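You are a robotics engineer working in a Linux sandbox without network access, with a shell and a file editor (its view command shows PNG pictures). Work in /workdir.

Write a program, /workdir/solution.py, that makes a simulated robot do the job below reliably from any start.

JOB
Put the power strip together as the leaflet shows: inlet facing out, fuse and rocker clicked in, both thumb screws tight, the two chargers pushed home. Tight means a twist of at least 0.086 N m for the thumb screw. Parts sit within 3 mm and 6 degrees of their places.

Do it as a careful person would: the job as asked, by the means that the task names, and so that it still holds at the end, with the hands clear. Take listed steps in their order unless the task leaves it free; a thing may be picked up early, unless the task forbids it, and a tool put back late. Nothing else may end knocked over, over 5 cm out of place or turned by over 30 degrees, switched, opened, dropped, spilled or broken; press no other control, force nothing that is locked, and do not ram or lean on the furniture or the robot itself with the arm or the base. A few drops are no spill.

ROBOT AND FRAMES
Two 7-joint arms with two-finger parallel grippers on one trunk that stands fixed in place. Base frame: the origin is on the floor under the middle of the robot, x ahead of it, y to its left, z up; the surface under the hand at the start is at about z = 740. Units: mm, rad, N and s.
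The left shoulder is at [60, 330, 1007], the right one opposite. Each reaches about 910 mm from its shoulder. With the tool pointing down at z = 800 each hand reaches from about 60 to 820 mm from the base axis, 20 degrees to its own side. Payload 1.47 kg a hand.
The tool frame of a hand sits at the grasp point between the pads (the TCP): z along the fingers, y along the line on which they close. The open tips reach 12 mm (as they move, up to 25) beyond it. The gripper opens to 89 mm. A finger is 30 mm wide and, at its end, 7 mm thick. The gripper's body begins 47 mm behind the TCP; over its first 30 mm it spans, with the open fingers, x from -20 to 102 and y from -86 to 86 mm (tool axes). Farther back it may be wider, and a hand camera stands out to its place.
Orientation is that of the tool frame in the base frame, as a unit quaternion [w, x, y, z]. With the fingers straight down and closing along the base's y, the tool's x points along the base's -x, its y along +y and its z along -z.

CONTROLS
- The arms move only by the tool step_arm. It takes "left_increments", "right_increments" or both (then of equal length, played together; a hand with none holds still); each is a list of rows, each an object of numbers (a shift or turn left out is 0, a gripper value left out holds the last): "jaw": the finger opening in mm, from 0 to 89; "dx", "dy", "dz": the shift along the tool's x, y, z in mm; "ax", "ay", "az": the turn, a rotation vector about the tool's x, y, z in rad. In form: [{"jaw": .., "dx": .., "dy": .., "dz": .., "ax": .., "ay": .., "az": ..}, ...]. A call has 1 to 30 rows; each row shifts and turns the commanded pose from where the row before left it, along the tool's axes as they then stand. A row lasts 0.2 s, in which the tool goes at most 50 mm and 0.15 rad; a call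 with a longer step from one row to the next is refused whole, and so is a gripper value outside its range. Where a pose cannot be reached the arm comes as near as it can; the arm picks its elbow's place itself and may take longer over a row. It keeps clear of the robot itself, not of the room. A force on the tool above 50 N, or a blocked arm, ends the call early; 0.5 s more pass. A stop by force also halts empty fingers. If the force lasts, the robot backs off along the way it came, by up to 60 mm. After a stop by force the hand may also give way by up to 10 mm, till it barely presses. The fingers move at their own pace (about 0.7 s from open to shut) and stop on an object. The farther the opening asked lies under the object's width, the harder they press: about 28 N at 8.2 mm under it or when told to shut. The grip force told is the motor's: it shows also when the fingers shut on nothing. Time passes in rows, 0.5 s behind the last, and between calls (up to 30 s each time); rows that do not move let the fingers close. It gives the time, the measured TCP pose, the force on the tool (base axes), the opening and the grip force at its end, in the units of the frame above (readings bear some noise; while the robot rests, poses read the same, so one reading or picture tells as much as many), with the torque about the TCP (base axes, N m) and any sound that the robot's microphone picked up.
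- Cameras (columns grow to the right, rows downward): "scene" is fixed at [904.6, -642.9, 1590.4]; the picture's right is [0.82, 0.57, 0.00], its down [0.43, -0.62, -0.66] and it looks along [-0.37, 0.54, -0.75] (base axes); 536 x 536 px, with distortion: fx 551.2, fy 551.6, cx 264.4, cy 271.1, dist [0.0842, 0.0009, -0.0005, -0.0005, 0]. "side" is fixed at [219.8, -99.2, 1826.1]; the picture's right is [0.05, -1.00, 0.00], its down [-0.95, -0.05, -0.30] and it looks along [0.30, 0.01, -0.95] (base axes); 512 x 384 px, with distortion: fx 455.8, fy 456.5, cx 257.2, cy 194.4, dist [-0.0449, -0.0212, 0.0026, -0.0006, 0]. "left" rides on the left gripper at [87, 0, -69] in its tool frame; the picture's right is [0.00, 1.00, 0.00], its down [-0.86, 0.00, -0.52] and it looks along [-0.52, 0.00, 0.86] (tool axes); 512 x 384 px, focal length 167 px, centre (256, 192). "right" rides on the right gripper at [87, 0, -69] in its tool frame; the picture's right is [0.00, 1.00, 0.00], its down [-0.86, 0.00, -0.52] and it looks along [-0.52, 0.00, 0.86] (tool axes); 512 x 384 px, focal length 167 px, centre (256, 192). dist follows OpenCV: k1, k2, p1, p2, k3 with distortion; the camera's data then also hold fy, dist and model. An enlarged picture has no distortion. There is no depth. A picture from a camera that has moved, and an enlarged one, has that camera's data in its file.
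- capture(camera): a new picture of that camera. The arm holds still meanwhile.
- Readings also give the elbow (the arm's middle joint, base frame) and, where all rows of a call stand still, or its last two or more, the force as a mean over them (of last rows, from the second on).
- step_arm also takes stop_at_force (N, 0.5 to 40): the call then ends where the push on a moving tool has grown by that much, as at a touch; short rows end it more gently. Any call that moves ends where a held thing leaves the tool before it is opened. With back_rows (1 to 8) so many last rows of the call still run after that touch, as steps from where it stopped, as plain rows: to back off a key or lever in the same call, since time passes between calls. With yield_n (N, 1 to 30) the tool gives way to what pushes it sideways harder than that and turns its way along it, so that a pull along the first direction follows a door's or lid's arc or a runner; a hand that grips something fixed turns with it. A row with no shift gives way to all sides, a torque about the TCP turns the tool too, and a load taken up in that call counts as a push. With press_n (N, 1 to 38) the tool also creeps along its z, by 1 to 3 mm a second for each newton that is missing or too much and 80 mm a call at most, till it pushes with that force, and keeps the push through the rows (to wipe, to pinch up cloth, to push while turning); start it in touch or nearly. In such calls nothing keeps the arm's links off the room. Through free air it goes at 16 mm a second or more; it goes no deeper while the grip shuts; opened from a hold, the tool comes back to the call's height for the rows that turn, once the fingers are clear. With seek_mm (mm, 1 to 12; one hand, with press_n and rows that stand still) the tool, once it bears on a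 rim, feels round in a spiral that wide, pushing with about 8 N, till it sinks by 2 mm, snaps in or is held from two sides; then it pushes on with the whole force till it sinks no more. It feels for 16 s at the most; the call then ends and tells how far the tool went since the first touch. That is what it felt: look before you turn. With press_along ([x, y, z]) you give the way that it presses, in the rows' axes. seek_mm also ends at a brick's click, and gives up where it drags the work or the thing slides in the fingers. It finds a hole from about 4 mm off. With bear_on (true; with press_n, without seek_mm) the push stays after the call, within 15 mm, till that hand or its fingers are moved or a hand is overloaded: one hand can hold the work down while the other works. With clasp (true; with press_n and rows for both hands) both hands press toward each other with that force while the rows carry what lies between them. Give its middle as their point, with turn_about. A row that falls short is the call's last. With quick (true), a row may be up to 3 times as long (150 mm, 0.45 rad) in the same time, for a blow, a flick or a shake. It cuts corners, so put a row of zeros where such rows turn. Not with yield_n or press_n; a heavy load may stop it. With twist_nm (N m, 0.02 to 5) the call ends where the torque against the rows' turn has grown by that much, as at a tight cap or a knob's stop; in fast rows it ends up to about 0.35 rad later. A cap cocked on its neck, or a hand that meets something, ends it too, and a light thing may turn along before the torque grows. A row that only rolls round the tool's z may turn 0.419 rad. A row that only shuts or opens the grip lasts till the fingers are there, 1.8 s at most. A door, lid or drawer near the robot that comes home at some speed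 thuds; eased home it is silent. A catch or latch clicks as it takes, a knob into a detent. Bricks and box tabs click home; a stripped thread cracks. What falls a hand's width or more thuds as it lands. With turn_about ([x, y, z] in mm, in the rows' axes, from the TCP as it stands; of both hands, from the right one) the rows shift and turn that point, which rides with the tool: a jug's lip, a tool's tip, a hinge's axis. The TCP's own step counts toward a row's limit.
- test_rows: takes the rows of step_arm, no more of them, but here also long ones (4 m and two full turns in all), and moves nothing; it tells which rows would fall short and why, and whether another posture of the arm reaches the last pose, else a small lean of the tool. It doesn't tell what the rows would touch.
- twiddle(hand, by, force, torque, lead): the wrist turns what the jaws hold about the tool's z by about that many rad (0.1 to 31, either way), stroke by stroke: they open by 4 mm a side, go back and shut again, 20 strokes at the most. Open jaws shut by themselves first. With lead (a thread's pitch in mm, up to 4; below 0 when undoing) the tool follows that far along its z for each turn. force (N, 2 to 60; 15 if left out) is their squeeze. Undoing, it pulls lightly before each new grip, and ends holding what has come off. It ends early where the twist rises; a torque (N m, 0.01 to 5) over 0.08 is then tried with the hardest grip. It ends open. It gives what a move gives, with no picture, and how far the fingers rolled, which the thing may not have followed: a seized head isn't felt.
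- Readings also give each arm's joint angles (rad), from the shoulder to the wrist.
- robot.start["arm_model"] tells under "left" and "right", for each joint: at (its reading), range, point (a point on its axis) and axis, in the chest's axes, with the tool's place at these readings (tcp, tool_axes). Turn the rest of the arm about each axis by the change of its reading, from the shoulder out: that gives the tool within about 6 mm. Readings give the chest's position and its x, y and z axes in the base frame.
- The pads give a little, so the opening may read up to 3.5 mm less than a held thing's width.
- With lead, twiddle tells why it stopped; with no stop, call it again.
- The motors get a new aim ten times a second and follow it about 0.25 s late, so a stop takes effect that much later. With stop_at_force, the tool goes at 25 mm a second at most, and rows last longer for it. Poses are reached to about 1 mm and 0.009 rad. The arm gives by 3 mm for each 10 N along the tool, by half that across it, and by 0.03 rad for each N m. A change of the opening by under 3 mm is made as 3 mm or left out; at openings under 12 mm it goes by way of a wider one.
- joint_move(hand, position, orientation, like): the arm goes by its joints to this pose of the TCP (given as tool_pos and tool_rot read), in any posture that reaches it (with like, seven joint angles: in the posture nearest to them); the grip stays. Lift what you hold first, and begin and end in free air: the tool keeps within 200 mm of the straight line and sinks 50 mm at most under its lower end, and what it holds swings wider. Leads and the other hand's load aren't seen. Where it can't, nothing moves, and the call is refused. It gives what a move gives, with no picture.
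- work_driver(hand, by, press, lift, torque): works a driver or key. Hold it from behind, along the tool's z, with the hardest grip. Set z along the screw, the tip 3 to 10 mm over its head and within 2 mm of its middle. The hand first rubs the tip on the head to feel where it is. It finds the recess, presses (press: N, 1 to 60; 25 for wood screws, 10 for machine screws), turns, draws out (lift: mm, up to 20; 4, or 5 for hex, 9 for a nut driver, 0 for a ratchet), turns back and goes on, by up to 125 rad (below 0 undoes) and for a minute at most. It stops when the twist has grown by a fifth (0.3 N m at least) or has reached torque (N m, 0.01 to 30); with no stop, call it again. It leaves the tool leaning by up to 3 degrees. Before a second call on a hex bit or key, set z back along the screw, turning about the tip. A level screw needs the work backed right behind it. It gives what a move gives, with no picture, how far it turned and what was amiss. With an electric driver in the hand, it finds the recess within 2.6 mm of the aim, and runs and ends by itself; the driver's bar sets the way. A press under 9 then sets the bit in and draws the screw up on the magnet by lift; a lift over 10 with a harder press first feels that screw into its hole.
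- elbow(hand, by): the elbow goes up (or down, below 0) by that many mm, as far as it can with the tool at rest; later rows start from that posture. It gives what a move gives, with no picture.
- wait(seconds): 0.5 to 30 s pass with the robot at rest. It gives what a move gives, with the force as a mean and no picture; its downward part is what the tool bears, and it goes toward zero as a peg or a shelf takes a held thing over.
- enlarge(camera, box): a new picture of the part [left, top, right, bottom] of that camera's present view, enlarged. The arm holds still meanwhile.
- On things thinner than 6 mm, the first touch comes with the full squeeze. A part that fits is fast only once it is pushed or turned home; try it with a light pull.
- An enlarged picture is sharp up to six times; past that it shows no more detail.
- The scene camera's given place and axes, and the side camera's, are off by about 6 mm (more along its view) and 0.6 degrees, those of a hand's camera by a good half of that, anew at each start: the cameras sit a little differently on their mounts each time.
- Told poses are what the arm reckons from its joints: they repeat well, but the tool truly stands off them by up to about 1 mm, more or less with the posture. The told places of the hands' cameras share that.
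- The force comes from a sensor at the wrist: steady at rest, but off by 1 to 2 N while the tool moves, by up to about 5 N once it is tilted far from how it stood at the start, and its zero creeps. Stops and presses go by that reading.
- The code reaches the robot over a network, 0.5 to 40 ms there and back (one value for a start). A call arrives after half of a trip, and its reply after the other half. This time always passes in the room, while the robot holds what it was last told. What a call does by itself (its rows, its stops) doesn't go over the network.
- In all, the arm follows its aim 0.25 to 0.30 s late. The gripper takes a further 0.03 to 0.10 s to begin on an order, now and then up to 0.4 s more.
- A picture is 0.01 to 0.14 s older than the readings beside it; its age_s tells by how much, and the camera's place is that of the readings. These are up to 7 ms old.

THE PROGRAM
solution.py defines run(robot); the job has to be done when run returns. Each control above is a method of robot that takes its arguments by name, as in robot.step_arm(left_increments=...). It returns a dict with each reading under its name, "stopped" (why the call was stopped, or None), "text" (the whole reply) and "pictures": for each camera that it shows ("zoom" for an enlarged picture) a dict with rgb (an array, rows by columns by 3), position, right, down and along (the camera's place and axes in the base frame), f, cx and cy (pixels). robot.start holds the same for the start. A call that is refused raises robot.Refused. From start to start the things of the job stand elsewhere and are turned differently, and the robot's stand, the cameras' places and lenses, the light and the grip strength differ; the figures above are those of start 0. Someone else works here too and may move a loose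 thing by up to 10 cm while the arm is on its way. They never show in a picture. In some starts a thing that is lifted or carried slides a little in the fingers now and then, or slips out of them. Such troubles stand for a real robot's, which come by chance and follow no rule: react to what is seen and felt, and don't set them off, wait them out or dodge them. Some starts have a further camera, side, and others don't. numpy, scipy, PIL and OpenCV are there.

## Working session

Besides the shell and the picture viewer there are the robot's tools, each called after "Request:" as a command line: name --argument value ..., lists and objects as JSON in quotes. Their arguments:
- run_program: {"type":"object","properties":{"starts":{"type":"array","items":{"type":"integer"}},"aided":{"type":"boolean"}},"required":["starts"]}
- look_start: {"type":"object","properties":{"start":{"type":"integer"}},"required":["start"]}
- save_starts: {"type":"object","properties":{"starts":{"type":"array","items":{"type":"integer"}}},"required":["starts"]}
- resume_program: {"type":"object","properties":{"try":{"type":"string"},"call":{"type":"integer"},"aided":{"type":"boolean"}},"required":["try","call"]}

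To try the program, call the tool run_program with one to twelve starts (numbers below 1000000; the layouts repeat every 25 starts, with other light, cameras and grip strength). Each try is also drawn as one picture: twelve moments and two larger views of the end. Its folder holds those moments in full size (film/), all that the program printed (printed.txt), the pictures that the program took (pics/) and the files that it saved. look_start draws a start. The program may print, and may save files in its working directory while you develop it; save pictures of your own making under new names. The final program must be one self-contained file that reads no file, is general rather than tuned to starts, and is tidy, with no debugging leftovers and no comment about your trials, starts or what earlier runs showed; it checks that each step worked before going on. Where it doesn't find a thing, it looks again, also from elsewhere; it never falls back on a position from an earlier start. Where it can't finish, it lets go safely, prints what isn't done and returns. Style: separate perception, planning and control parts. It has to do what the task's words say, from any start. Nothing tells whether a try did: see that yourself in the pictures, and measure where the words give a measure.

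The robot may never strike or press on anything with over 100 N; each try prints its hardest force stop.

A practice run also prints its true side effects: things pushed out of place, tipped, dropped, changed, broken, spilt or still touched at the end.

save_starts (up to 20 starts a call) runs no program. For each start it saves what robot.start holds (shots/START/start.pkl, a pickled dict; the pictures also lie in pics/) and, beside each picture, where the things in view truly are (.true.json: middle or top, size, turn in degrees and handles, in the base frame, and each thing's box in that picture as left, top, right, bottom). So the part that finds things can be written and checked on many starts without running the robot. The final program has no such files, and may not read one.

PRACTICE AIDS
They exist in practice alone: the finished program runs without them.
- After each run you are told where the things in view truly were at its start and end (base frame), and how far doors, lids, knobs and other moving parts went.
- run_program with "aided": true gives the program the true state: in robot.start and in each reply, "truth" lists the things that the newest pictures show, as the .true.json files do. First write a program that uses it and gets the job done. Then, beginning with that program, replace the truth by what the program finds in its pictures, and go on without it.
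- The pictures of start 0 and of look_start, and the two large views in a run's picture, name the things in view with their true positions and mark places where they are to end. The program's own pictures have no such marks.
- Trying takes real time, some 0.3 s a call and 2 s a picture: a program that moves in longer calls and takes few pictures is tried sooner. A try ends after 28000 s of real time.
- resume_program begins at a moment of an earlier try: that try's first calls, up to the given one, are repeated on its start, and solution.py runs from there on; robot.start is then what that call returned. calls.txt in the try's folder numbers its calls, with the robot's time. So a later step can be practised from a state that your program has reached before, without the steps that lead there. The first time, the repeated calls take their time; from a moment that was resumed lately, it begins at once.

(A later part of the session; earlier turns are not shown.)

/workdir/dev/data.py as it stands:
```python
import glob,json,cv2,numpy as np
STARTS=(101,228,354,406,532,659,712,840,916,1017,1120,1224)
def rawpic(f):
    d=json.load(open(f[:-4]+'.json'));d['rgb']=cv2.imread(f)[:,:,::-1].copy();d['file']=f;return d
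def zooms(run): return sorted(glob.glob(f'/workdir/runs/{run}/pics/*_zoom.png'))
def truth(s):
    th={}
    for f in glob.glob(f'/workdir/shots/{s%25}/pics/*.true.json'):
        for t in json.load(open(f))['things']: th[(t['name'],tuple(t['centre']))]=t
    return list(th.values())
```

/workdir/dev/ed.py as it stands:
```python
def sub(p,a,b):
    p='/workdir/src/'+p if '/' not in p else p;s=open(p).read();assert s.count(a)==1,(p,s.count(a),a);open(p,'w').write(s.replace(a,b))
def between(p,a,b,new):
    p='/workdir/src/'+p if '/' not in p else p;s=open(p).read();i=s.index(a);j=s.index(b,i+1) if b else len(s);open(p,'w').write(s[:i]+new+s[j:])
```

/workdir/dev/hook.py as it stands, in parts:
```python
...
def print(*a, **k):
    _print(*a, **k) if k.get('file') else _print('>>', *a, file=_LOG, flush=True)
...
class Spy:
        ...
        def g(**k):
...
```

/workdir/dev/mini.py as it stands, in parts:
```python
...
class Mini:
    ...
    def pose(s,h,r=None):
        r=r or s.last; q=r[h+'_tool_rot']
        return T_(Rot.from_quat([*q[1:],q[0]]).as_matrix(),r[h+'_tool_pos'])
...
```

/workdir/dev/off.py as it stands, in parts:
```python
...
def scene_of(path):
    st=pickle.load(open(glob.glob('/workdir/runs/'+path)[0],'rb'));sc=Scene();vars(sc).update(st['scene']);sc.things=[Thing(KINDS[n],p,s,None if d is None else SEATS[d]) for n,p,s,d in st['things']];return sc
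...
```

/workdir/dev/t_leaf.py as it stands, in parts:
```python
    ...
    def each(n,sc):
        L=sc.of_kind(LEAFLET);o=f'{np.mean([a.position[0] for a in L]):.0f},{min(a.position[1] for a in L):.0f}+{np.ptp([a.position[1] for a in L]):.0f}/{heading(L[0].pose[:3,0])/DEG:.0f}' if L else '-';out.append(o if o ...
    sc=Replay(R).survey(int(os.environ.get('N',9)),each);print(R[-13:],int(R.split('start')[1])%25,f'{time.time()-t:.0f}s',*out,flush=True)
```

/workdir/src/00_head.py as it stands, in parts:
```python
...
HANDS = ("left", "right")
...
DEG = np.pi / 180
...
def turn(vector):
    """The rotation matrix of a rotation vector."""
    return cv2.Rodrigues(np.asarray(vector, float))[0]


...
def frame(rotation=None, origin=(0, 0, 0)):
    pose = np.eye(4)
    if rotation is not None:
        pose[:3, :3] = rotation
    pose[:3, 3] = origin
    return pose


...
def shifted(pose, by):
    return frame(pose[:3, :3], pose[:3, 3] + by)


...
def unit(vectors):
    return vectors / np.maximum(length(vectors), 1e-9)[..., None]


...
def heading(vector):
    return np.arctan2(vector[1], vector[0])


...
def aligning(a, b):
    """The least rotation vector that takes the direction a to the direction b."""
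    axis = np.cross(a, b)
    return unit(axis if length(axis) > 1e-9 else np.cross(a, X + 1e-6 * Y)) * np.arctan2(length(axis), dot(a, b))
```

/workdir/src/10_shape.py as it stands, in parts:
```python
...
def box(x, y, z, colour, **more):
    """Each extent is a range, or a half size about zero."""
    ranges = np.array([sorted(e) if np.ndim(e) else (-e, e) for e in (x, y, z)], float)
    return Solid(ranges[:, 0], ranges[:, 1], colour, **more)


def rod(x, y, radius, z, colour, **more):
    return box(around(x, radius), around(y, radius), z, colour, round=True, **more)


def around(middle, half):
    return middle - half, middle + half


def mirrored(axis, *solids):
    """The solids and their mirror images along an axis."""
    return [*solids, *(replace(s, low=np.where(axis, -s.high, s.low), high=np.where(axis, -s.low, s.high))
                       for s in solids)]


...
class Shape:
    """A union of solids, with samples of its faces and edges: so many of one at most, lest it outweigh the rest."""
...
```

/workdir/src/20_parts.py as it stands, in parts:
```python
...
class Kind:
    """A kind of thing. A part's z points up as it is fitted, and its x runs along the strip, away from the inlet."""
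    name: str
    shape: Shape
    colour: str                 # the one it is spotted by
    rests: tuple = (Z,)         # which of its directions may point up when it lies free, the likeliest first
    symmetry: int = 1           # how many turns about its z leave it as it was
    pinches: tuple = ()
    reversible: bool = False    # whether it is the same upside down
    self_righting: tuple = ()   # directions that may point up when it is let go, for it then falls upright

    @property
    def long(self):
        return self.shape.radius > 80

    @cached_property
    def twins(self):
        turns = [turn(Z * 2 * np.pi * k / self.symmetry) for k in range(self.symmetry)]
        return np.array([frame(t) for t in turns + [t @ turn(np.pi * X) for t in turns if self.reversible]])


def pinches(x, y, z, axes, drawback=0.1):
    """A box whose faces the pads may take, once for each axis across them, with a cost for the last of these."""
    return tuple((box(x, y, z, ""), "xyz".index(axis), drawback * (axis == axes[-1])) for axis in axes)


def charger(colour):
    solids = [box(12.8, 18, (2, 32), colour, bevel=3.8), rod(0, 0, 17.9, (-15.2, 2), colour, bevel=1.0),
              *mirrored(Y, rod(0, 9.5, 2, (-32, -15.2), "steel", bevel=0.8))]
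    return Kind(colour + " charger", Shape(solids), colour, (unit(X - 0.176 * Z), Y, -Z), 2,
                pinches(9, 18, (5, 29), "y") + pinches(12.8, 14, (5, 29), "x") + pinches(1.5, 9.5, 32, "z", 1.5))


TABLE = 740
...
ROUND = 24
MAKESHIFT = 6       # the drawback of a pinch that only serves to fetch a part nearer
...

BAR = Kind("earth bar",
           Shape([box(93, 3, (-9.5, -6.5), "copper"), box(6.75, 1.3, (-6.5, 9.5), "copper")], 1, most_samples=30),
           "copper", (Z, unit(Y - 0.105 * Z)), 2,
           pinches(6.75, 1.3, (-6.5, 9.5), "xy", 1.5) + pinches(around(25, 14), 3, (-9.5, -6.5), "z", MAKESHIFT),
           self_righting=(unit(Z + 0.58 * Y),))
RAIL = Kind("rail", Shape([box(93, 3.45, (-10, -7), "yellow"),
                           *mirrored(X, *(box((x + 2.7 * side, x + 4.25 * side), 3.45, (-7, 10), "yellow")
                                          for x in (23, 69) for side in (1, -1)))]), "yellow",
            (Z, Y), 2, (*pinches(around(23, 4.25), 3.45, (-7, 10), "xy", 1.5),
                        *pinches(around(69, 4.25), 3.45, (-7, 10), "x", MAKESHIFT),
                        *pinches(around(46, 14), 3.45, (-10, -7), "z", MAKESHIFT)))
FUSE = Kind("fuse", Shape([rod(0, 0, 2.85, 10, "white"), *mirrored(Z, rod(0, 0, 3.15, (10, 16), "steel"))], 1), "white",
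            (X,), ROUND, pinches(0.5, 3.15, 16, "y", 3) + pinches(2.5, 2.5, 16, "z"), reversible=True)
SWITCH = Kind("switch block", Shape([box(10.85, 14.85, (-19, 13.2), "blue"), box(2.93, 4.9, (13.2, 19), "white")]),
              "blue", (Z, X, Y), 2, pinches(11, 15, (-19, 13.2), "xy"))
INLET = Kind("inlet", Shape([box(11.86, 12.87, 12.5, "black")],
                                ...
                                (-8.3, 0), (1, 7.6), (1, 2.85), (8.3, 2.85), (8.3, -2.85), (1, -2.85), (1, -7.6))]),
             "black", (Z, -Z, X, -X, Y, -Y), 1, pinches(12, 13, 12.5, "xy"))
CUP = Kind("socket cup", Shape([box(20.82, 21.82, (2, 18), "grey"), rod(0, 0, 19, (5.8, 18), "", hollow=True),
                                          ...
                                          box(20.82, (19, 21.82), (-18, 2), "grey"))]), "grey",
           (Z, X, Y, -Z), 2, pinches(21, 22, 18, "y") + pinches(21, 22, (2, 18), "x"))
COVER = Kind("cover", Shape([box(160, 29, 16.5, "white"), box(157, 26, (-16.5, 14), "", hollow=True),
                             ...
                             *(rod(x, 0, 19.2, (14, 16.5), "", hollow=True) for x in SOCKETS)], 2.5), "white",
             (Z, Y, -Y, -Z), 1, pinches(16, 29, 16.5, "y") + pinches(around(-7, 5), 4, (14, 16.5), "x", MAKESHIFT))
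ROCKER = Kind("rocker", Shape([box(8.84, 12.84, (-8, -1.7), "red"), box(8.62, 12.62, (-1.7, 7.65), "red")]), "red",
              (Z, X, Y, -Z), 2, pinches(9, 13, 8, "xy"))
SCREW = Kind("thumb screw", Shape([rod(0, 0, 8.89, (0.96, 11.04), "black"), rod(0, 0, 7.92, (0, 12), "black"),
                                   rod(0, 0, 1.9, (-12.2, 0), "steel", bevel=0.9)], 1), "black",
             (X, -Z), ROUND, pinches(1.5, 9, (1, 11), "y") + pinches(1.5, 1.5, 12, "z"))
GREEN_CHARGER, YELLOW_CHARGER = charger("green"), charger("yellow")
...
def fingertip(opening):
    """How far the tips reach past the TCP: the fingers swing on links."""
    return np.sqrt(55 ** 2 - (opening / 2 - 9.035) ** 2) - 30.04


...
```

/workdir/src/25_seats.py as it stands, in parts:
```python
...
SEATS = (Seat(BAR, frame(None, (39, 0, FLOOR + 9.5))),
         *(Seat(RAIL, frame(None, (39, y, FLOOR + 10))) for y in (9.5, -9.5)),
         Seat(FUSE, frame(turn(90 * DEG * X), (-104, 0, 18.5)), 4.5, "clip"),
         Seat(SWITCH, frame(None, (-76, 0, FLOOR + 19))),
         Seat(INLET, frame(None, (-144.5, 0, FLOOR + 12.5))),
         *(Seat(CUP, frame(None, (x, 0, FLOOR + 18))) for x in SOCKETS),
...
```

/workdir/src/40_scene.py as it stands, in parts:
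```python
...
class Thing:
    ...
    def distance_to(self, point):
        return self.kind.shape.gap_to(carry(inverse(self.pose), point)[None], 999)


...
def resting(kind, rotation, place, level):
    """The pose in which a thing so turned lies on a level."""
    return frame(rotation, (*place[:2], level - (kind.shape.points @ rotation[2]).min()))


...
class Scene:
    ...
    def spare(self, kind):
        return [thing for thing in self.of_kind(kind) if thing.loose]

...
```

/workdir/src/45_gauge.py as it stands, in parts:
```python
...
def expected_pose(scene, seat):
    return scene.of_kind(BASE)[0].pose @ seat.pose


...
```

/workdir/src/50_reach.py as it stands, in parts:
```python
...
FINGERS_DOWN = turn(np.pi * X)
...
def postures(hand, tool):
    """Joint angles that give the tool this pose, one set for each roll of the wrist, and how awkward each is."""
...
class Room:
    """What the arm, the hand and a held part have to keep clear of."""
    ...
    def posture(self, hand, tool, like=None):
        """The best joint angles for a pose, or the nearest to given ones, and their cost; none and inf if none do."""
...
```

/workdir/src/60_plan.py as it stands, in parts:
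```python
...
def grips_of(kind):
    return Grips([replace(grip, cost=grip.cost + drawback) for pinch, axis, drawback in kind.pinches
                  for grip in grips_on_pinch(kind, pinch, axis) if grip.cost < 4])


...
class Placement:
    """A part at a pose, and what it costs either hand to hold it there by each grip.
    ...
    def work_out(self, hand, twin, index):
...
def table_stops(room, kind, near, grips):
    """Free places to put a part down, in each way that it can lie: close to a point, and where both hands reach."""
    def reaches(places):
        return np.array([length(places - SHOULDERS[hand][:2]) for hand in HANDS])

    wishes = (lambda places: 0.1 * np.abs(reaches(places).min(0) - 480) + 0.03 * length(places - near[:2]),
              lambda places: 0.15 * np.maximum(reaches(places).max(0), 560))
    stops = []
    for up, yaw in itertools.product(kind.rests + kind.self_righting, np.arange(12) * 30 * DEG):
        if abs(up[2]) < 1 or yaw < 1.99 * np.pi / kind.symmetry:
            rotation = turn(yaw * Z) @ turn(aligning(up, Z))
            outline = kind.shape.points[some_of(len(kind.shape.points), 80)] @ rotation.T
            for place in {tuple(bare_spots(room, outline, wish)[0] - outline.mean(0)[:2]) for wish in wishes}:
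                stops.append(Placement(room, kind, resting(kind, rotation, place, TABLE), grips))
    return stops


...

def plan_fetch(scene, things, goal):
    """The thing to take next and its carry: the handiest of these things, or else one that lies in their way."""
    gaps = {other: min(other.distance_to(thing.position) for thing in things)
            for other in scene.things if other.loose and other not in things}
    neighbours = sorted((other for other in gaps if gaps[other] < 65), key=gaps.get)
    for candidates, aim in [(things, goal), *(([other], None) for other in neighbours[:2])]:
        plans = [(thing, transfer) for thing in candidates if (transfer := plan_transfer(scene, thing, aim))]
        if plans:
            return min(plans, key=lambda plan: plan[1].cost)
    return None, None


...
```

```bash
cd /workdir && cat > /tmp/t2.py <<'EOF'
exec(open('/workdir/dev/off.py').read())
sc=scene_of('028*1486/state_plan603.pkl');th=sc.spare(SCREW)[0];print(th.position,th.pose[2])
room=Room(sc,[th]);G=grips_of(SCREW);S=Placement(room,SCREW,th.pose,G);print(len(G.each),S.costs.shape,np.isfinite(S.costs).sum())
ln=lambda T: round(np.arccos(np.clip(-T[2, 2], -1, 1)) / DEG);ok={}
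for h,t,i in np.argwhere(np.isfinite(S.costs)):
    if np.isfinite(S.costs[h,t,i]):
        S.work_out(h,t,i)
        if np.isfinite(S.costs[h,t,i]): ok.setdefault(ln(S.twins[t]@G.tools[i]),[]).append(S.costs[h,t,i])
print({k:(len(v),min(v)) for k,v in ok.items()})
from collections import Counter
print(sorted(Counter((g.width,round(np.arccos(g.tool[2,2])/DEG)) for g in G.each).items()))
EOF
OMP_NUM_THREADS=1 python3 /tmp/t2.py | sed 's/np.float64//g'
```

```text
[567.33  61.68 752.17] [  0.    -0.    -1.   752.17]
3970 (2, 24, 3970) 3438
{15: (104, np.float32(1.9002483)), 45: (26, np.float32(2.0727572)), 30: (48, np.float32(1.9402734)), 0: (12, np.float32(2.393698)), 60: (9, np.float32(3.0238724))}
[(((18.0), 0), 56), (((18.0), 15), 110), (((18.0), 30), 110), (((18.0), 45), 112), (((18.0), 60), 110), (((18.0), 75), 122), (((18.0), 90), 126), (((18.0), 105), 122), (((18.0), 120), 110), (((18.0), 135), 110), (((18.0), 150), 110), (((18.0), 165), 110), (((18.0), 180), 54), (((24.0), 90), 2608)]
```

```bash
cd /workdir && cat > /tmp/t2.py <<'EOF'
exec(open('/workdir/dev/off.py').read())
sc=scene_of('028*1486/state_plan603.pkl');th=sc.spare(SCREW)[0]
room=Room(sc,[th]);G=grips_of(SCREW);ln=lambda T: round(np.arccos(np.clip(-T[2, 2], -1, 1)) / DEG)
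def show(S):
  ok={}
  for h,t,i in np.argwhere(np.isfinite(S.costs))[::7]:
    if np.isfinite(S.costs[h,t,i]):
        S.work_out(h,t,i)
        if np.isfinite(S.costs[h,t,i]): ok.setdefault((int(G.each[i].width),round(np.arccos(G.tools[i][2,2])/DEG)),[]).append(round(float(S.costs[h,t,i]),1))
  print({k:(len(v),min(v)) for k,v in sorted(ok.items())})
show(Placement(room,SCREW,shifted(expected_pose(sc,SEATS[13]),5*Z),G,True))
st=table_stops(room,SCREW,th.position,G);print(len(st),[(*a.twins[0][:3,3].round().tolist(),round(a.twins[0][2,2])) for a in st])
show(st[0]);show(st[-1])
EOF
OMP_NUM_THREADS=1 python3 /tmp/t2.py | sed 's/np.float64//g'
```

```text
{(18, 90): (47, 3.7), (18, 105): (46, 3.1), (18, 120): (100, 2.2), (18, 135): (107, 1.7), (18, 150): (135, 1.4), (18, 165): (180, 1.2), (18, 180): (113, 1.0)}
23 [(464.0, -41.0, 749.0, 0), (464.0, -21.0, 749.0, 0), (464.0, -39.0, 749.0, 0), (464.0, 1.0, 749.0, 0), (462.0, 3.0, 749.0, 0), (462.0, -37.0, 749.0, 0), (461.0, -36.0, 749.0, 0), (461.0, 4.0, 749.0, 0), (459.0, -16.0, 749.0, 0), (459.0, -36.0, 749.0, 0), (457.0, -38.0, 749.0, 0), (456.0, -39.0, 749.0, 0), (456.0, 1.0, 749.0, 0), (456.0, -1.0, 749.0, 0), (456.0, -41.0, 749.0, 0), (458.0, 17.0, 749.0, 0), (458.0, -43.0, 749.0, 0), (459.0, -44.0, 749.0, 0), (461.0, -24.0, 749.0, 0), (461.0, -44.0, 749.0, 0), (463.0, -42.0, 749.0, 0), (459.0, -41.0, 752.0, -1), (459.0, 19.0, 752.0, -1)]
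{(18, 60): (4, 1.5), (18, 75): (12, 1.4), (18, 90): (32, 1.1), (18, 105): (15, 1.2), (18, 120): (9, 1.5), (18, 135): (7, 1.8), (18, 150): (4, 2.4), (24, 90): (1079, 1.5)}
{(18, 0): (144, 1.3), (18, 15): (143, 1.5), (18, 30): (123, 1.5), (18, 45): (41, 1.9), (18, 60): (19, 2.4)}
```

```bash
cd /workdir && cat > dev/t_faces.py <<'EOF'
# is there a route to the seat from every way of lying, on a free table?
import sys;_a=sys.argv[1:];exec(open('/workdir/dev/off.py').read())
sc=scene_of('028*1486/state_0.pkl');sc.things=[t for t in sc.things if not t.loose];ln=lambda T: round(np.arccos(np.clip(-T[2, 2], -1, 1)) / DEG)
N={'Z':Z,'-Z':-Z,'X':X,'-X':-X,'Y':Y}
for seat in {s.kind:s for s in SEATS}.values():
    K=seat.kind;out=[]
    if K is YELLOW_CHARGER or (_a and not any(a in K.name for a in _a)): continue
    for n,up in N.items():
        if (K.long and 'X' in n) or (n=='-X' and K.symmetry>1) or (K.symmetry==ROUND and n=='Y'): continue
        up=max(K.rests,key=up.dot) if max(map(up.dot,K.rests))>.9 else up
        th=Thing(K,resting(K,turn((80 if K.long else 20)*DEG*Z)@turn(aligning(up,Z)),(470,-480),TABLE));sc.things.append(th);t=time.time()
        _,p=plan_fetch(sc,[th],shifted(expected_pose(sc,seat),seat.standoff*Z));sc.things.remove(th)
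        out.append(f'{n}: '+(f'w{p.grip.width:.0f} {ln(p.source.part@p.grip.tool)}>{ln(p.target.part@p.grip.tool)} c{p.cost:.0f} up{p.target.part[2,:3].round(1)}'.replace('0. ','0').replace('1. ','1') if p else 'NONE')+f' {time.time()-t:.0f}s')
    print(K.name,len(grips_of(K).each),' | '.join(out),flush=True)
EOF
export OMP_NUM_THREADS=1; python3 dev/t_faces.py bar rail fuse switch inlet > /tmp/a.txt & python3 dev/t_faces.py cup cover rocker screw charger; wait; cat /tmp/a.txt
```

```text
socket cup 5124 Z: w44 0>0 c1 up[ 0-0 1.] 4s | -Z: w44 45>45 c6 up[-1-0 0.] 1s | X: w44 60>30 c3 up[-0 0 1.] 0s | Y: w42 60>30 c3 up[ 0-0 1.] 1s
cover 1449 Z: w58 0>0 c1 up[ 0-0 1.] 4s | -Z: NONE 1s | Y: w10 45>45 c13 up[001.] 1s
rocker 5554 Z: w18 0>0 c1 up[ 0-0 1.] 2s | -Z: w18 30>60 c6 up[010.] 1s | X: w26 45>45 c3 up[-0 0 1.] 0s | Y: w18 60>30 c2 up[-0 0 1.] 0s
thumb screw 3970 Z: w18 0>0 c2 up[-0-0 1.] 2s | -Z: NONE 1s | X: w18 60>30 c4 up[-0-0 1.] 0s
green charger 6758 Z: w26 0>0 c1 up[ 0-0 1.] 4s | -Z: w36 45>35 c6 up[-1 -0 -0.2] 1s | X: w36 55>45 c3 up[-0 0 1.] 0s | Y: w26 60>30 c2 up[-0 0 1.] 0s
earth bar 2548 Z: w14 0>0 c2 up[ 0-0 1.] 4s | -Z: NONE 1s | Y: w14 0>66 c9 up[0 0.5 0.9] 1s
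rail 3896 Z: w8 0>0 c2 up[ 0-0 1.] 5s | -Z: NONE 1s | Y: w8 60>30 c8 up[001.] 1s
fuse 4032 Z: w6 15>76 c11 up[-1 -0.3  0] 5s | -Z: w6 15>76 c11 up[-1 -0.3  0] 3s | X: w32 0>0 c5 up[-1 -0.3 -0] 9s
switch block 5392 Z: w22 0>0 c1 up[ 0-0 1.] 1s | -Z: w22 45>45 c6 up[ 0-1 0.] 1s | X: w30 60>30 c3 up[-0 0 1.] 0s | Y: w22 60>30 c3 up[-0 0 1.] 0s
inlet 5472 Z: w26 0>0 c1 up[ 0-0 1.] 1s | -Z: w26 45>45 c7 up[-1 0 0.] 2s | X: w26 60>30 c4 up[ 0-0 1.] 0s | -X: w26 60>30 c5 up[001.] 2s | Y: w24 45>45 c5 up[001.] 2s
```

```bash
cd /workdir && cat > /tmp/e1.py <<'EOF'
exec(open('/workdir/dev/ed.py').read())
f='20_parts.py'
between(f,'def pinches(','def charger','''def pinches(*spans, **drawbacks):
    """A box whose opposite faces the pads may take, with the drawback of doing so across each axis that is named."""
    return tuple((box(*spans, ""), "xyz".index(axis), drawback) for axis, drawback in drawbacks.items())


''')
sub(f,'''pinches(9, 18, (5, 29), "y") + pinches(12.8, 14, (5, 29), "x") + pinches(1.5, 9.5, 32, "z", 1.5))''','''pinches(9, 18, (5, 29), y=0.1) + pinches(12.8, 14, (5, 29), x=0.1) + pinches(1.5, 9.5, 32, z=1.5))''')
between(f,'BAR = Kind(','SWITCH = Kind(','''BAR = Kind("earth bar",
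           Shape([box(93, 3, (-9.5, -6.5), "copper"), box(6.75, 1.3, (-6.5, 9.5), "copper")], 1, most_samples=30),
           "copper", (Z, unit(Y - 0.105 * Z)), 2,
           (*pinches(6.75, 1.3, (-6.5, 9.5), x=0, y=1.5), *pinches(14, 3, (-9.5, -6.5), y=MAKESHIFT),
            *pinches(around(25, 14), 3, (-9.5, -6.5), z=MAKESHIFT)), unsteady=(unit(0.58 * Y + Z), unit(0.58 * Y - Z)))
RAIL = Kind("rail", Shape([box(93, 3.45, (-10, -7), "yellow"),
                           *mirrored(X, *(box((x + 2.7 * side, x + 4.25 * side), 3.45, (-7, 10), "yellow")
                                          for x in (23, 69) for side in (1, -1)))]), "yellow", (Z, Y), 2,
            (*pinches(around(23, 4.25), 3.45, (-7, 10), x=0, y=1.5), *pinches(14, 3.45, (-10, -7), y=MAKESHIFT),
             *pinches(around(69, 4.25), 3.45, (-7, 10), x=MAKESHIFT),
             *pinches(around(46, 14), 3.45, (-10, -7), z=MAKESHIFT)), unsteady=(unit(0.58 * Y - Z),))
FUSE = Kind("fuse", Shape([rod(0, 0, 2.85, 10, "white"), *mirrored(Z, rod(0, 0, 3.15, (10, 16), "steel"))], 1), "white",
            (X,), ROUND, pinches(0.5, 3.15, 16, y=3) + pinches(2.5, 2.5, 16, z=0.1), reversible=True)
''')
sub(f,'pinches(11, 15, (-19, 13.2), "xy")','pinches(11, 15, (-19, 13.2), x=0, y=0.1)')
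sub(f,'pinches(12, 13, 12.5, "xy")','pinches(12, 13, 12.5, x=0, y=0.1)')
sub(f,'pinches(21, 22, 18, "y") + pinches(21, 22, (2, 18), "x")','pinches(21, 22, 18, y=0.1) + pinches(21, 22, (2, 18), x=0.1)')
sub(f,'''(Z, Y, -Y, -Z), 1, pinches(16, 29, 16.5, "y") + pinches(around(-7, 5), 4, (14, 16.5), "x", MAKESHIFT))''','''(Z, Y, -Y, -Z), 1, (*pinches(16, 29, 16.5, y=0.1), *pinches(around(-7, 5), 4, (14, 16.5), x=MAKESHIFT),
                                 *pinches((157, 160), 26, (-16.5, 14), x=2 * MAKESHIFT)))''')
sub(f,'pinches(9, 13, 8, "xy")','pinches(9, 13, 8, x=0, y=0.1)')
sub(f,'''(X, -Z), ROUND, pinches(1.5, 9, (1, 11), "y") + pinches(1.5, 1.5, 12, "z"))''','''(X, -Z), ROUND, (*pinches(1.5, 9, (1, 11), y=0.1), *pinches(1.5, 1.5, 12, z=0.1),
                              *pinches(0.5, 1.9, (-11, 0), y=MAKESHIFT)))''')
sub(f,'''self_righting: tuple = ()   # directions that may point up when it is let go, for it then falls upright''','''unsteady: tuple = ()        # directions that may point up when it is let go, for it then falls into a rest''')
sub('60_plan.py','kind.self_righting','kind.unsteady')
between('60_plan.py','def plan_fetch','        plans = [(thing','''def plan_fetch(scene, things, goal):
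    """The thing to take next and its carry: the handiest of these things, or one in their way, or one to topple."""
    gaps = {other: min(other.distance_to(thing.position) for thing in things)
            for other in scene.things if other.loose and other not in things}
    neighbours = sorted((other for other in gaps if gaps[other] < 65), key=gaps.get)
    upturned = [thing for thing in things if thing.kind.unsteady and thing.pose[2, 2] < -0.5]
    for candidates, aim in [(things, goal), *(([other], None) for other in upturned + neighbours[:2])]:
''')
EOF
python3 /tmp/e1.py; export OMP_NUM_THREADS=1; python3 dev/t_faces.py bar rail > /tmp/a.txt & python3 dev/t_faces.py cover screw; wait; cat /tmp/a.txt; sed -n 1,157p src/10_shape.py
```

```text
cover 1687 Z: w58 0>0 c1 up[ 0-0 1.] 7s | -Z: w3 30>60 c28 up[ 0-1 0.] 1s | Y: w10 45>45 c13 up[001.] 1s
thumb screw 4127 Z: w18 0>0 c2 up[-0-0 1.] 3s | -Z: w4 30>60 c16 up[100.] 2s | X: w18 60>30 c4 up[-0-0 1.] 0s
earth bar 4500 Z: w14 0>0 c2 up[ 0-0 1.] 7s | -Z: w6 0>30 c9 up[ 0  0.5 -0.9] 3s | Y: w14 0>66 c9 up[0 0.5 0.9] 2s
rail 5716 Z: w8 0>0 c2 up[ 0-0 1.] 5s | -Z: w7 0>30 c21 up[ 0  0.5 -0.9] 2s | Y: w8 60>30 c8 up[001.] 1s
# ======================================================================================================================
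# Models
# ======================================================================================================================

@dataclass
class Solid:
    """A box or an upright cylinder. A hollow one is cut out of the solid that it lies in."""
    low: np.ndarray
    high: np.ndarray
    colour: str
    round: bool = False
    hollow: bool = False
    bevel: float = 0.0


def box(x, y, z, colour, **more):
    """Each extent is a range, or a half size about zero."""
    ranges = np.array([sorted(e) if np.ndim(e) else (-e, e) for e in (x, y, z)], float)
    return Solid(ranges[:, 0], ranges[:, 1], colour, **more)


def rod(x, y, radius, z, colour, **more):
    return box(around(x, radius), around(y, radius), z, colour, round=True, **more)


def around(middle, half):
    return middle - half, middle + half


def mirrored(axis, *solids):
    """The solids and their mirror images along an axis."""
    return [*solids, *(replace(s, low=np.where(axis, -s.high, s.low), high=np.where(axis, -s.low, s.high))
                       for s in solids)]


def corners_of(extent):
    return np.array(list(itertools.product(*zip(extent.low, extent.high))))


class Shape:
    """A union of solids, with samples of its faces and edges: so many of one at most, lest it outweigh the rest."""

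    def __init__(self, solids, spacing=1.5, printed_outline=(), most_samples=np.inf):
        self.solids, self.spacing, self.most_samples = solids, spacing, most_samples
        self.printed_outline = np.array(printed_outline)
        low = np.array([s.low + 0.45 * s.bevel for s in solids])
        high = np.array([s.high - 0.45 * s.bevel for s in solids])
        self.middles, self.halves = np.float32((low + high) / 2), np.float32((high - low) / 2)
        self.round = np.array([s.round for s in solids])
        self.signs = np.array([-1 if s.hollow else 1 for s in solids], np.float32)
        self.low, self.high = np.min([s.low for s in solids], 0), np.max([s.high for s in solids], 0)
        self.corners = corners_of(self)
        self.radius = length(self.corners).max()

    @cached_property
    def edges(self):
        """Rows of a point, a tangent, the normals of the two faces there and the radius that joins them."""
        rows = []
        for solid in self.solids:
            middle, half = (solid.low + solid.high) / 2, (solid.high - solid.low) / 2
            radius = half[0] if solid.round else solid.bevel
            for i, j, k in ((2, 0, 1),) if solid.round else ((0, 1, 2), (1, 2, 0), (2, 0, 1)):
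                for a, b in itertools.product((1, -1), repeat=2) if not (solid.hollow and radius) else ():
                    tangent, first, second = np.eye(3)[[i, j, k]] * [[1], [a], [b]]
                    corner = middle + first * (half[j] - radius) + second * (half[k] - radius)
                    spacing = max(self.spacing, 2 * half[i] / self.most_samples)
                    rows += [np.r_[corner + s * tangent, tangent, first, second, radius, radius + solid.bevel]
                             for s in spread(solid.bevel - half[i], half[i] - solid.bevel, spacing)]
            for angle in spread(0, 2 * np.pi, min(self.spacing / half[0], 0.5)) if solid.round else ():
                out = np.array([np.cos(angle), np.sin(angle), 0])
                rows += [np.r_[middle + (half - 0.35 * solid.bevel) * (out + cap), np.cross(Z, out), out, cap, 0,
                               solid.bevel] for cap in (Z, -Z)]
        rows = np.array(rows)
        quarters = np.array([self.colour_at(rows[:, :3] + 0.07 * (a * rows[:, 6:9] + b * rows[:, 9:12]))
                             for a, b in itertools.product((1, -1), repeat=2)])
        filled = (quarters != "").sum(0)
        two_colours = np.array([len(set(colours) - {""}) > 1 for colours in quarters.T])
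        rows = list(rows[(rows[:, 13] > 0) | (filled == 1) | (two_colours & (filled < 4)), :13])
        for start, end in zip(self.printed_outline, np.roll(self.printed_outline, -1, 0)):
            rows += [np.r_[start + s * unit(end - start), unit(end - start), Z, Z, 0]
                     for s in spread(0, length(end - start), self.spacing)]
        return np.array(rows)

    @cached_property
    def faces(self):
        """Points of the surface, with their normals and colours."""
        rows, spacing = [], 2 * self.spacing
        for solid in self.solids:
            middle, half = (solid.low + solid.high) / 2, (solid.high - solid.low) / 2
            sign, inner = -1 if solid.hollow else 1, half - solid.bevel
            for i, side in itertools.product((2,) if solid.round else range(3), (1, -1)):
                steps = [[side * half[k]] if k == i else spread(-inner[k], inner[k], spacing) for k in range(3)]
                rows += [(*(middle + p), *(sign * side * np.eye(3)[i]), solid.bevel)
                         for p in itertools.product(*steps) if not solid.round or length(p[:2]) < 0.9 * half[0]]
            for angle in spread(0, 2 * np.pi, min(spacing / half[0], 0.8)) if solid.round else ():
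                out = np.array([np.cos(angle), np.sin(angle), 0])
                rows += [(*(middle + half * out + z * Z), *(sign * out), solid.bevel)
                         for z in spread(-inner[2], inner[2], spacing)]
        points, normals, bevel = np.split(np.array(rows), (3, 6), axis=1)
        colours = self.colour_at(points - (0.05 + 0.45 * bevel) * normals)
        bare = (colours != "") & (self.colour_at(points + 0.05 * normals) == "")
        return points[bare], normals[bare], np.where(self.printed(points), "print", colours)[bare]

    @cached_property
    def points(self):
        edges = self.edges[:, :3] + self.edges[:, 12:] * unit(self.edges[:, 6:9] + self.edges[:, 9:12])
        return np.vstack([edges, self.faces[0]])

    def printed(self, points):
        """Whether each point lies on the mark that is printed on the top, or on its outline."""
        if not len(self.printed_outline):
            return np.zeros(len(points), bool)
        outline = np.float32(self.printed_outline[:, :2])
        return np.array([z > self.high[2] - 0.1 and cv2.pointPolygonTest(outline, (x, y), True) > -0.1
                         for x, y, z in points], bool)

    def colour_at(self, points):
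        """The colour of the material at each point, "" in the air."""
        scaled = np.abs(points[:, None] - self.middles) / self.halves
        inside = (scaled.max(2) < 1) & (~self.round | (length(scaled[..., :2]) < 1))
        names = np.array([s.colour for s in self.solids])
        return np.where(inside @ self.signs > 0, names[(inside & (self.signs > 0)).argmax(1)], "")

    def gap_to(self, points, most):
        """The least distance, if under most, from the points to the shape with its hollows filled."""
        points = np.float32(points[((points > self.low - most) & (points < self.high + most)).all(1)])
        x, y, z = (np.abs(points[:, i] - self.middles[:, i, None]) for i in range(3))
        x[self.round], y[self.round] = np.hypot(x[self.round], y[self.round]), 0
        squares = sum(np.maximum(away - self.halves[:, i, None], 0) ** 2 for i, away in enumerate((x, y, z)))
        return float(np.sqrt(squares.min(initial=most ** 2)))

    def hides(self, points, eye, grown):
        """Whether material, grown by so much, lies between each point and the eye."""
        halves = np.maximum(self.halves + np.minimum(grown * self.signs, grown)[:, None], 0.01).T[..., None]
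        start = np.float32(eye - self.middles).T[..., None] / halves
        way = np.float32(points - eye).T[:, None] / halves + 1e-9
        enter, leave = (-np.sign(way) - start) / way, (np.sign(way) - start) / way
        enter, leave = np.maximum(enter.max(0), 0), np.minimum(leave.min(0), 1)
        start, way = start[:2, self.round], way[:2, self.round]
        nearest = -(start * way).sum(0) / (way ** 2).sum(0)
        half_chord = np.sqrt(np.maximum(1 - ((start + nearest * way) ** 2).sum(0), 0) / (way ** 2).sum(0))
        enter[self.round] = np.maximum(enter[self.round], nearest - half_chord)
        leave[self.round] = np.minimum(leave[self.round], nearest + half_chord)
        return self.signs @ np.maximum(leave - enter, 0) * length(points - eye) > 0.1

    def edges_facing(self, eye):
        """Points and tangents of the sharp edges, and of the outlines of the rounded ones."""
        points, tangents, first, second, radius = np.split(self.edges, (3, 6, 9, 12), axis=1)
        sight = eye - points - dot(eye - points, tangents)[:, None] * tangents
        sine = np.minimum(radius / length(sight)[:, None], 1)
        rows = [np.hstack([points, tangents])[radius[:, 0] == 0]]
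        for side in (1, -1):
            out = radius * (side * np.sqrt(1 - sine ** 2) * unit(np.cross(tangents, sight)) + sine * unit(sight))
            rows.append(np.hstack([points + out, tangents])[(dot(out, first) > 0) & (dot(out, second) > 0)])
        return np.split(np.vstack(rows), 2, axis=1)
```

```bash
cd /workdir && cat dev/t_plan.py; python3 - <<'EOF'
exec(open('/workdir/dev/data.py').read())
for s in range(25): print(s,[(t['name'].split()[-1],t['centre'],t.get('tilt')) for t in truth(s) if (t.get('tilt') or 0)>2 and not (t['name'] in('thumb screw','cartridge fuse') and 85<t['tilt']<95) and not('charger' in t['name'] and 97<t['tilt']<103)])
EOF
```

```text
exec(open('/workdir/dev/off.py').read())
KINDS={k.name:k for k in [*COUNTS,LEAFLET]}
def load(st):
    th,lo,hi=pickle.load(open(f'/workdir/d2/scene{st}.pkl','rb'));sc=Scene();sc.things=[Thing(KINDS[n],p,s) for n,p,s in th];sc.table_low,sc.table_high=lo,hi;return sc
def desc(T): return f'{np.arccos(np.clip(-T[2,2],-1,1))/DEG:.0f}'
if __name__=='__main__':
  for st in map(int,sys.argv[1:]):
    sc=load(st);base=sc.of_kind(BASE)[0];out=[];T0=time.time()
    for seat in SEATS:
        goal=shifted(base.pose@seat.pose,seat.standoff*Z);t0=time.time();txt=seat.kind.name[:4]+':'
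        for k in range(5):
            c=[(plan_transfer(sc,t,goal),t) for t in sc.of_kind(seat.kind) if t.loose]
            p,t=min(c,key=lambda a:a[0].cost if a[0] else 99)
            if not p: txt+=f'NONE{t.position.round()}';break
            txt+=f'{p.hand[0]}{desc(p.source.part@p.grip.tool)}>{desc(p.target.part@p.grip.tool)},{p.cost:.1f}'+('' if p.final else '+')
            t.pose=p.target.part
            if p.final: break
        t.pose=base.pose@seat.pose;t.seat=seat;out+=[txt+(f'({time.time()-t0:.0f}s)' if time.time()-t0>4 else '')]*int(not p or k>0 or p.cost>2.9 or time.time()-t0>4 or seat.kind is COVER)
    print(st,f'{time.time()-T0:.0f}s',' '.join(out),flush=True)
0 []
1 [('charger', [607.0, 12.0, 758.0], 90)]
2 []
3 []
4 []
5 []
6 [('rail', [699.0, 191.0, 755.0], 3), ('charger', [622.0, 121.0, 758.0], 91), ('charger', [454.0, 79.0, 758.0], 91)]
7 [('bar', [722.0, 455.0, 757.0], 5)]
8 [('bar', [711.0, 158.0, 754.0], 3)]
9 [('rail', [812.0, 344.0, 756.0], 4)]
10 []
11 [('screw', [567.0, 62.0, 752.0], 180)]
12 [('bar', [609.0, 280.0, 755.0], 4)]
13 []
14 []
15 []
16 [('bar', [701.0, 327.0, 743.0], 96)]
17 [('rail', [492.0, 270.0, 756.0], 4)]
18 [('rail', [736.0, 261.0, 755.0], 3)]
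19 [('charger', [615.0, 310.0, 758.0], 91)]
20 [('charger', [660.0, 153.0, 766.0], 90)]
21 []
22 [('bar', [508.0, 330.0, 755.0], 4)]
23 [('bar', [588.0, 275.0, 756.0], 4)]
24 []
```

```bash
cd /workdir && sed -n 822,862p runs/028_start1484/log.txt | grep -v "rescan\|study\|ident" | cut -c1-190; cat > /tmp/t2.py <<'EOF'
exec(open('/workdir/dev/off.py').read())
sc=scene_of('028*1484/state_14b.pkl');th=sc.spare(GREEN_CHARGER)[0];room=Room(sc,[th]);spot=shifted(expected_pose(sc,SEATS[14]),18*Z);print(spot[:3,3])
for h in HANDS:
  for yaw in (0,np.pi):
    T=frame(turn((yaw+heading(spot[:3,0]))*Z)@FINGERS_DOWN,spot[:3,3]+fingertip(48)*Z);print(h,yaw,[len(postures(h,shifted(T,u*Z))[0]) for u in (0,30,50,70)],room.posture(h,T)[1])
EOF
python3 /tmp/t2.py
```

```text
  #629 t1205.6 step l n2 j41.0  [685.5  15.8 828.2] F [-0.4 -2.4  0.3] w 40.8 0.1 
  #630 t1207.4 step l n6 j  [685.   15.2 886.4] F [ 0.  -2.9  0.7] w 40.8 0.1 
  #631 t1209.0 step l n3 j89.0  [685.   15.1 886.2] F [-0.1 -2.6  0.5] w 88.8 0.0 
  TRUE green charger [685.  -1. 803.  90.   0.]
  fit#632 locate cover e0.76 c0.77 seen0.42 d [ 0.14  0.36 -0.11] [-0.01  0.   -0.05] at [685.15 -29.89 775.39] 
  fit#633 inspect green charger e0.83 c0.94 seen0.67 d [ 0.36 -0.52 11.62] [-0.01  0.03 -0.4 ] at [685.46  -0.4  803.01] 0.32/0.83/0.84
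  misfit [ 0.52  0.36 11.63  0.4 ]
>> green charger: no hand reaches the green charger from above
  #634 t1211.5 step l n5 j  [684.8  15.5 930.9] F [-0.1 -2.4  0.1] w 88.8 0.0 
  #635 t1213.4 join l n0 j  [611.2  15.4 986.6] F [-0.6 -2.1  0. ] w 88.8 0.1 dq 0.06
  #641 t1216.8 join l n0 j  [685.4   2.5 914.9] F [-0.3 -2.2  0.7] w 88.8 0.1 dq 0.03
  #643 t1219.8 join l n0 j  [675.4   7.  914.2] F [ 0.1 -2.2  0.5] w 88.8 0.1 dq 0.03
  #645 t1222.7 join l n0 j  [672.4   4.7 914.9] F [-0.2 -2.2  0.4] w 88.8 0.0 dq 0.05
  STUDIED green charger s0.64 kept True [685.43  -0.12 802.81] -90 1 45s
== state 14b call 646 cpu 301
STEP 14 green charger
  fit#647 locate cover e0.90 c0.95 seen0.48 d [-0.26 -0.55 -0.06] [-0.06  0.03  0.1 ] at [684.89 -30.45 775.44] 
  fit#648 inspect green charger e0.85 c0.79 seen0.79 d [ 0.71  0.07 11.56] [-0.04 -0.01  0.52] at [685.5   -0.36 802.97] 0.47/0.85/0.87
  misfit [-0.06  0.71 11.57  0.52]
  #649 t1258.2 join l n0 j  [687.1  -4.6 897.7] F [-0.3 -1.9  0.6] w 88.8 0.1 dq 0.05
  fit#650 locate cover e0.81 c0.92 seen0.66 d [-0.01 -0.13 -0.37] [-0.03  0.03  0.01] at [684.86 -30.6  775.13] 
  #651 t1260.6 step l n5 j0.0  [687.1  -4.7 897.7] F [-0.4 -2.   0.5] w 0.0 22.2 
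  #652 t1262.6 step l n7 j {'stop_at_force': 5} [687.   -4.5 866.7] F [-0.3 -2.2  0.9] w 0.0 22.7 
  #653 t1265.2 step l n21 j {'stop_at_force': 3.5} [686.5  -4.6 859.3] F [-0.7 -2.7  1.5] w 0.0 22.8  stopped in row 10 (left hand): force
  #654 t1266.4 step l n3 j {'press_n': 8, 'press_along': [-0.13, -0.29, 0.95]} [687.   -5.1 859. ] F [-0.3 -2.8  5.8] w 0.0 22.6 
  pressed 6 high 11.2
  #655 t1267.6 step l n3 j {'press_n': 14, 'press_along': [-0.13, -0.29, 0.95]} [686.1  -4.8 853.4] F [-0.5 -2.6  6.8] w 0.0 22.9 
  pressed 7 high 5.6
  #656 t1268.7 step l n3 j {'press_n': 19, 'press_along': [-0.13, -0.29, 0.95]} [685.6  -5.3 852.4] F [ 0.2 -2.4 15.8] w 0.0 22.6 
  pressed 16 high 4.6
  #657 t1269.9 step l n3 j {'press_n': 24, 'press_along': [-0.14, -0.3, 0.94]} [685.6  -6.1 851.2] F [ 0.1 -2.7 21.4] w 0.0 22.6 
  pressed 21 high 3.4
  #658 t1271.1 step l n3 j {'press_n': 29, 'press_along': [-0.14, -0.31, 0.94]} [685.1  -5.3 847.3] F [-0.8 -1.6 25.7] w 0.0 23.5  heard: snap
  pressed 26 high -0.5
  #659 t1272.9 step l n5 j  [679.4  -3.6 867.6] F [-0.3 -2.5  0.8] w 0.0 22.3 
  #660 t1275.0 step l n5 j89.0  [679.4  -3.7 867.8] F [-0.1 -2.5  0.5] w 88.8 0.0 
== state 15 call 660 cpu 304
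[685.1    0.11 809.38]
left 0 [26, 24, 22, 0] 0.2816283172988216
left 3.141592653589793 [26, 24, 22, 0] 0.34252871228905774
right 0 [26, 24, 22, 0] 0.34487765182539737
right 3.141592653589793 [26, 24, 22, 0] 0.2845146924040497
```

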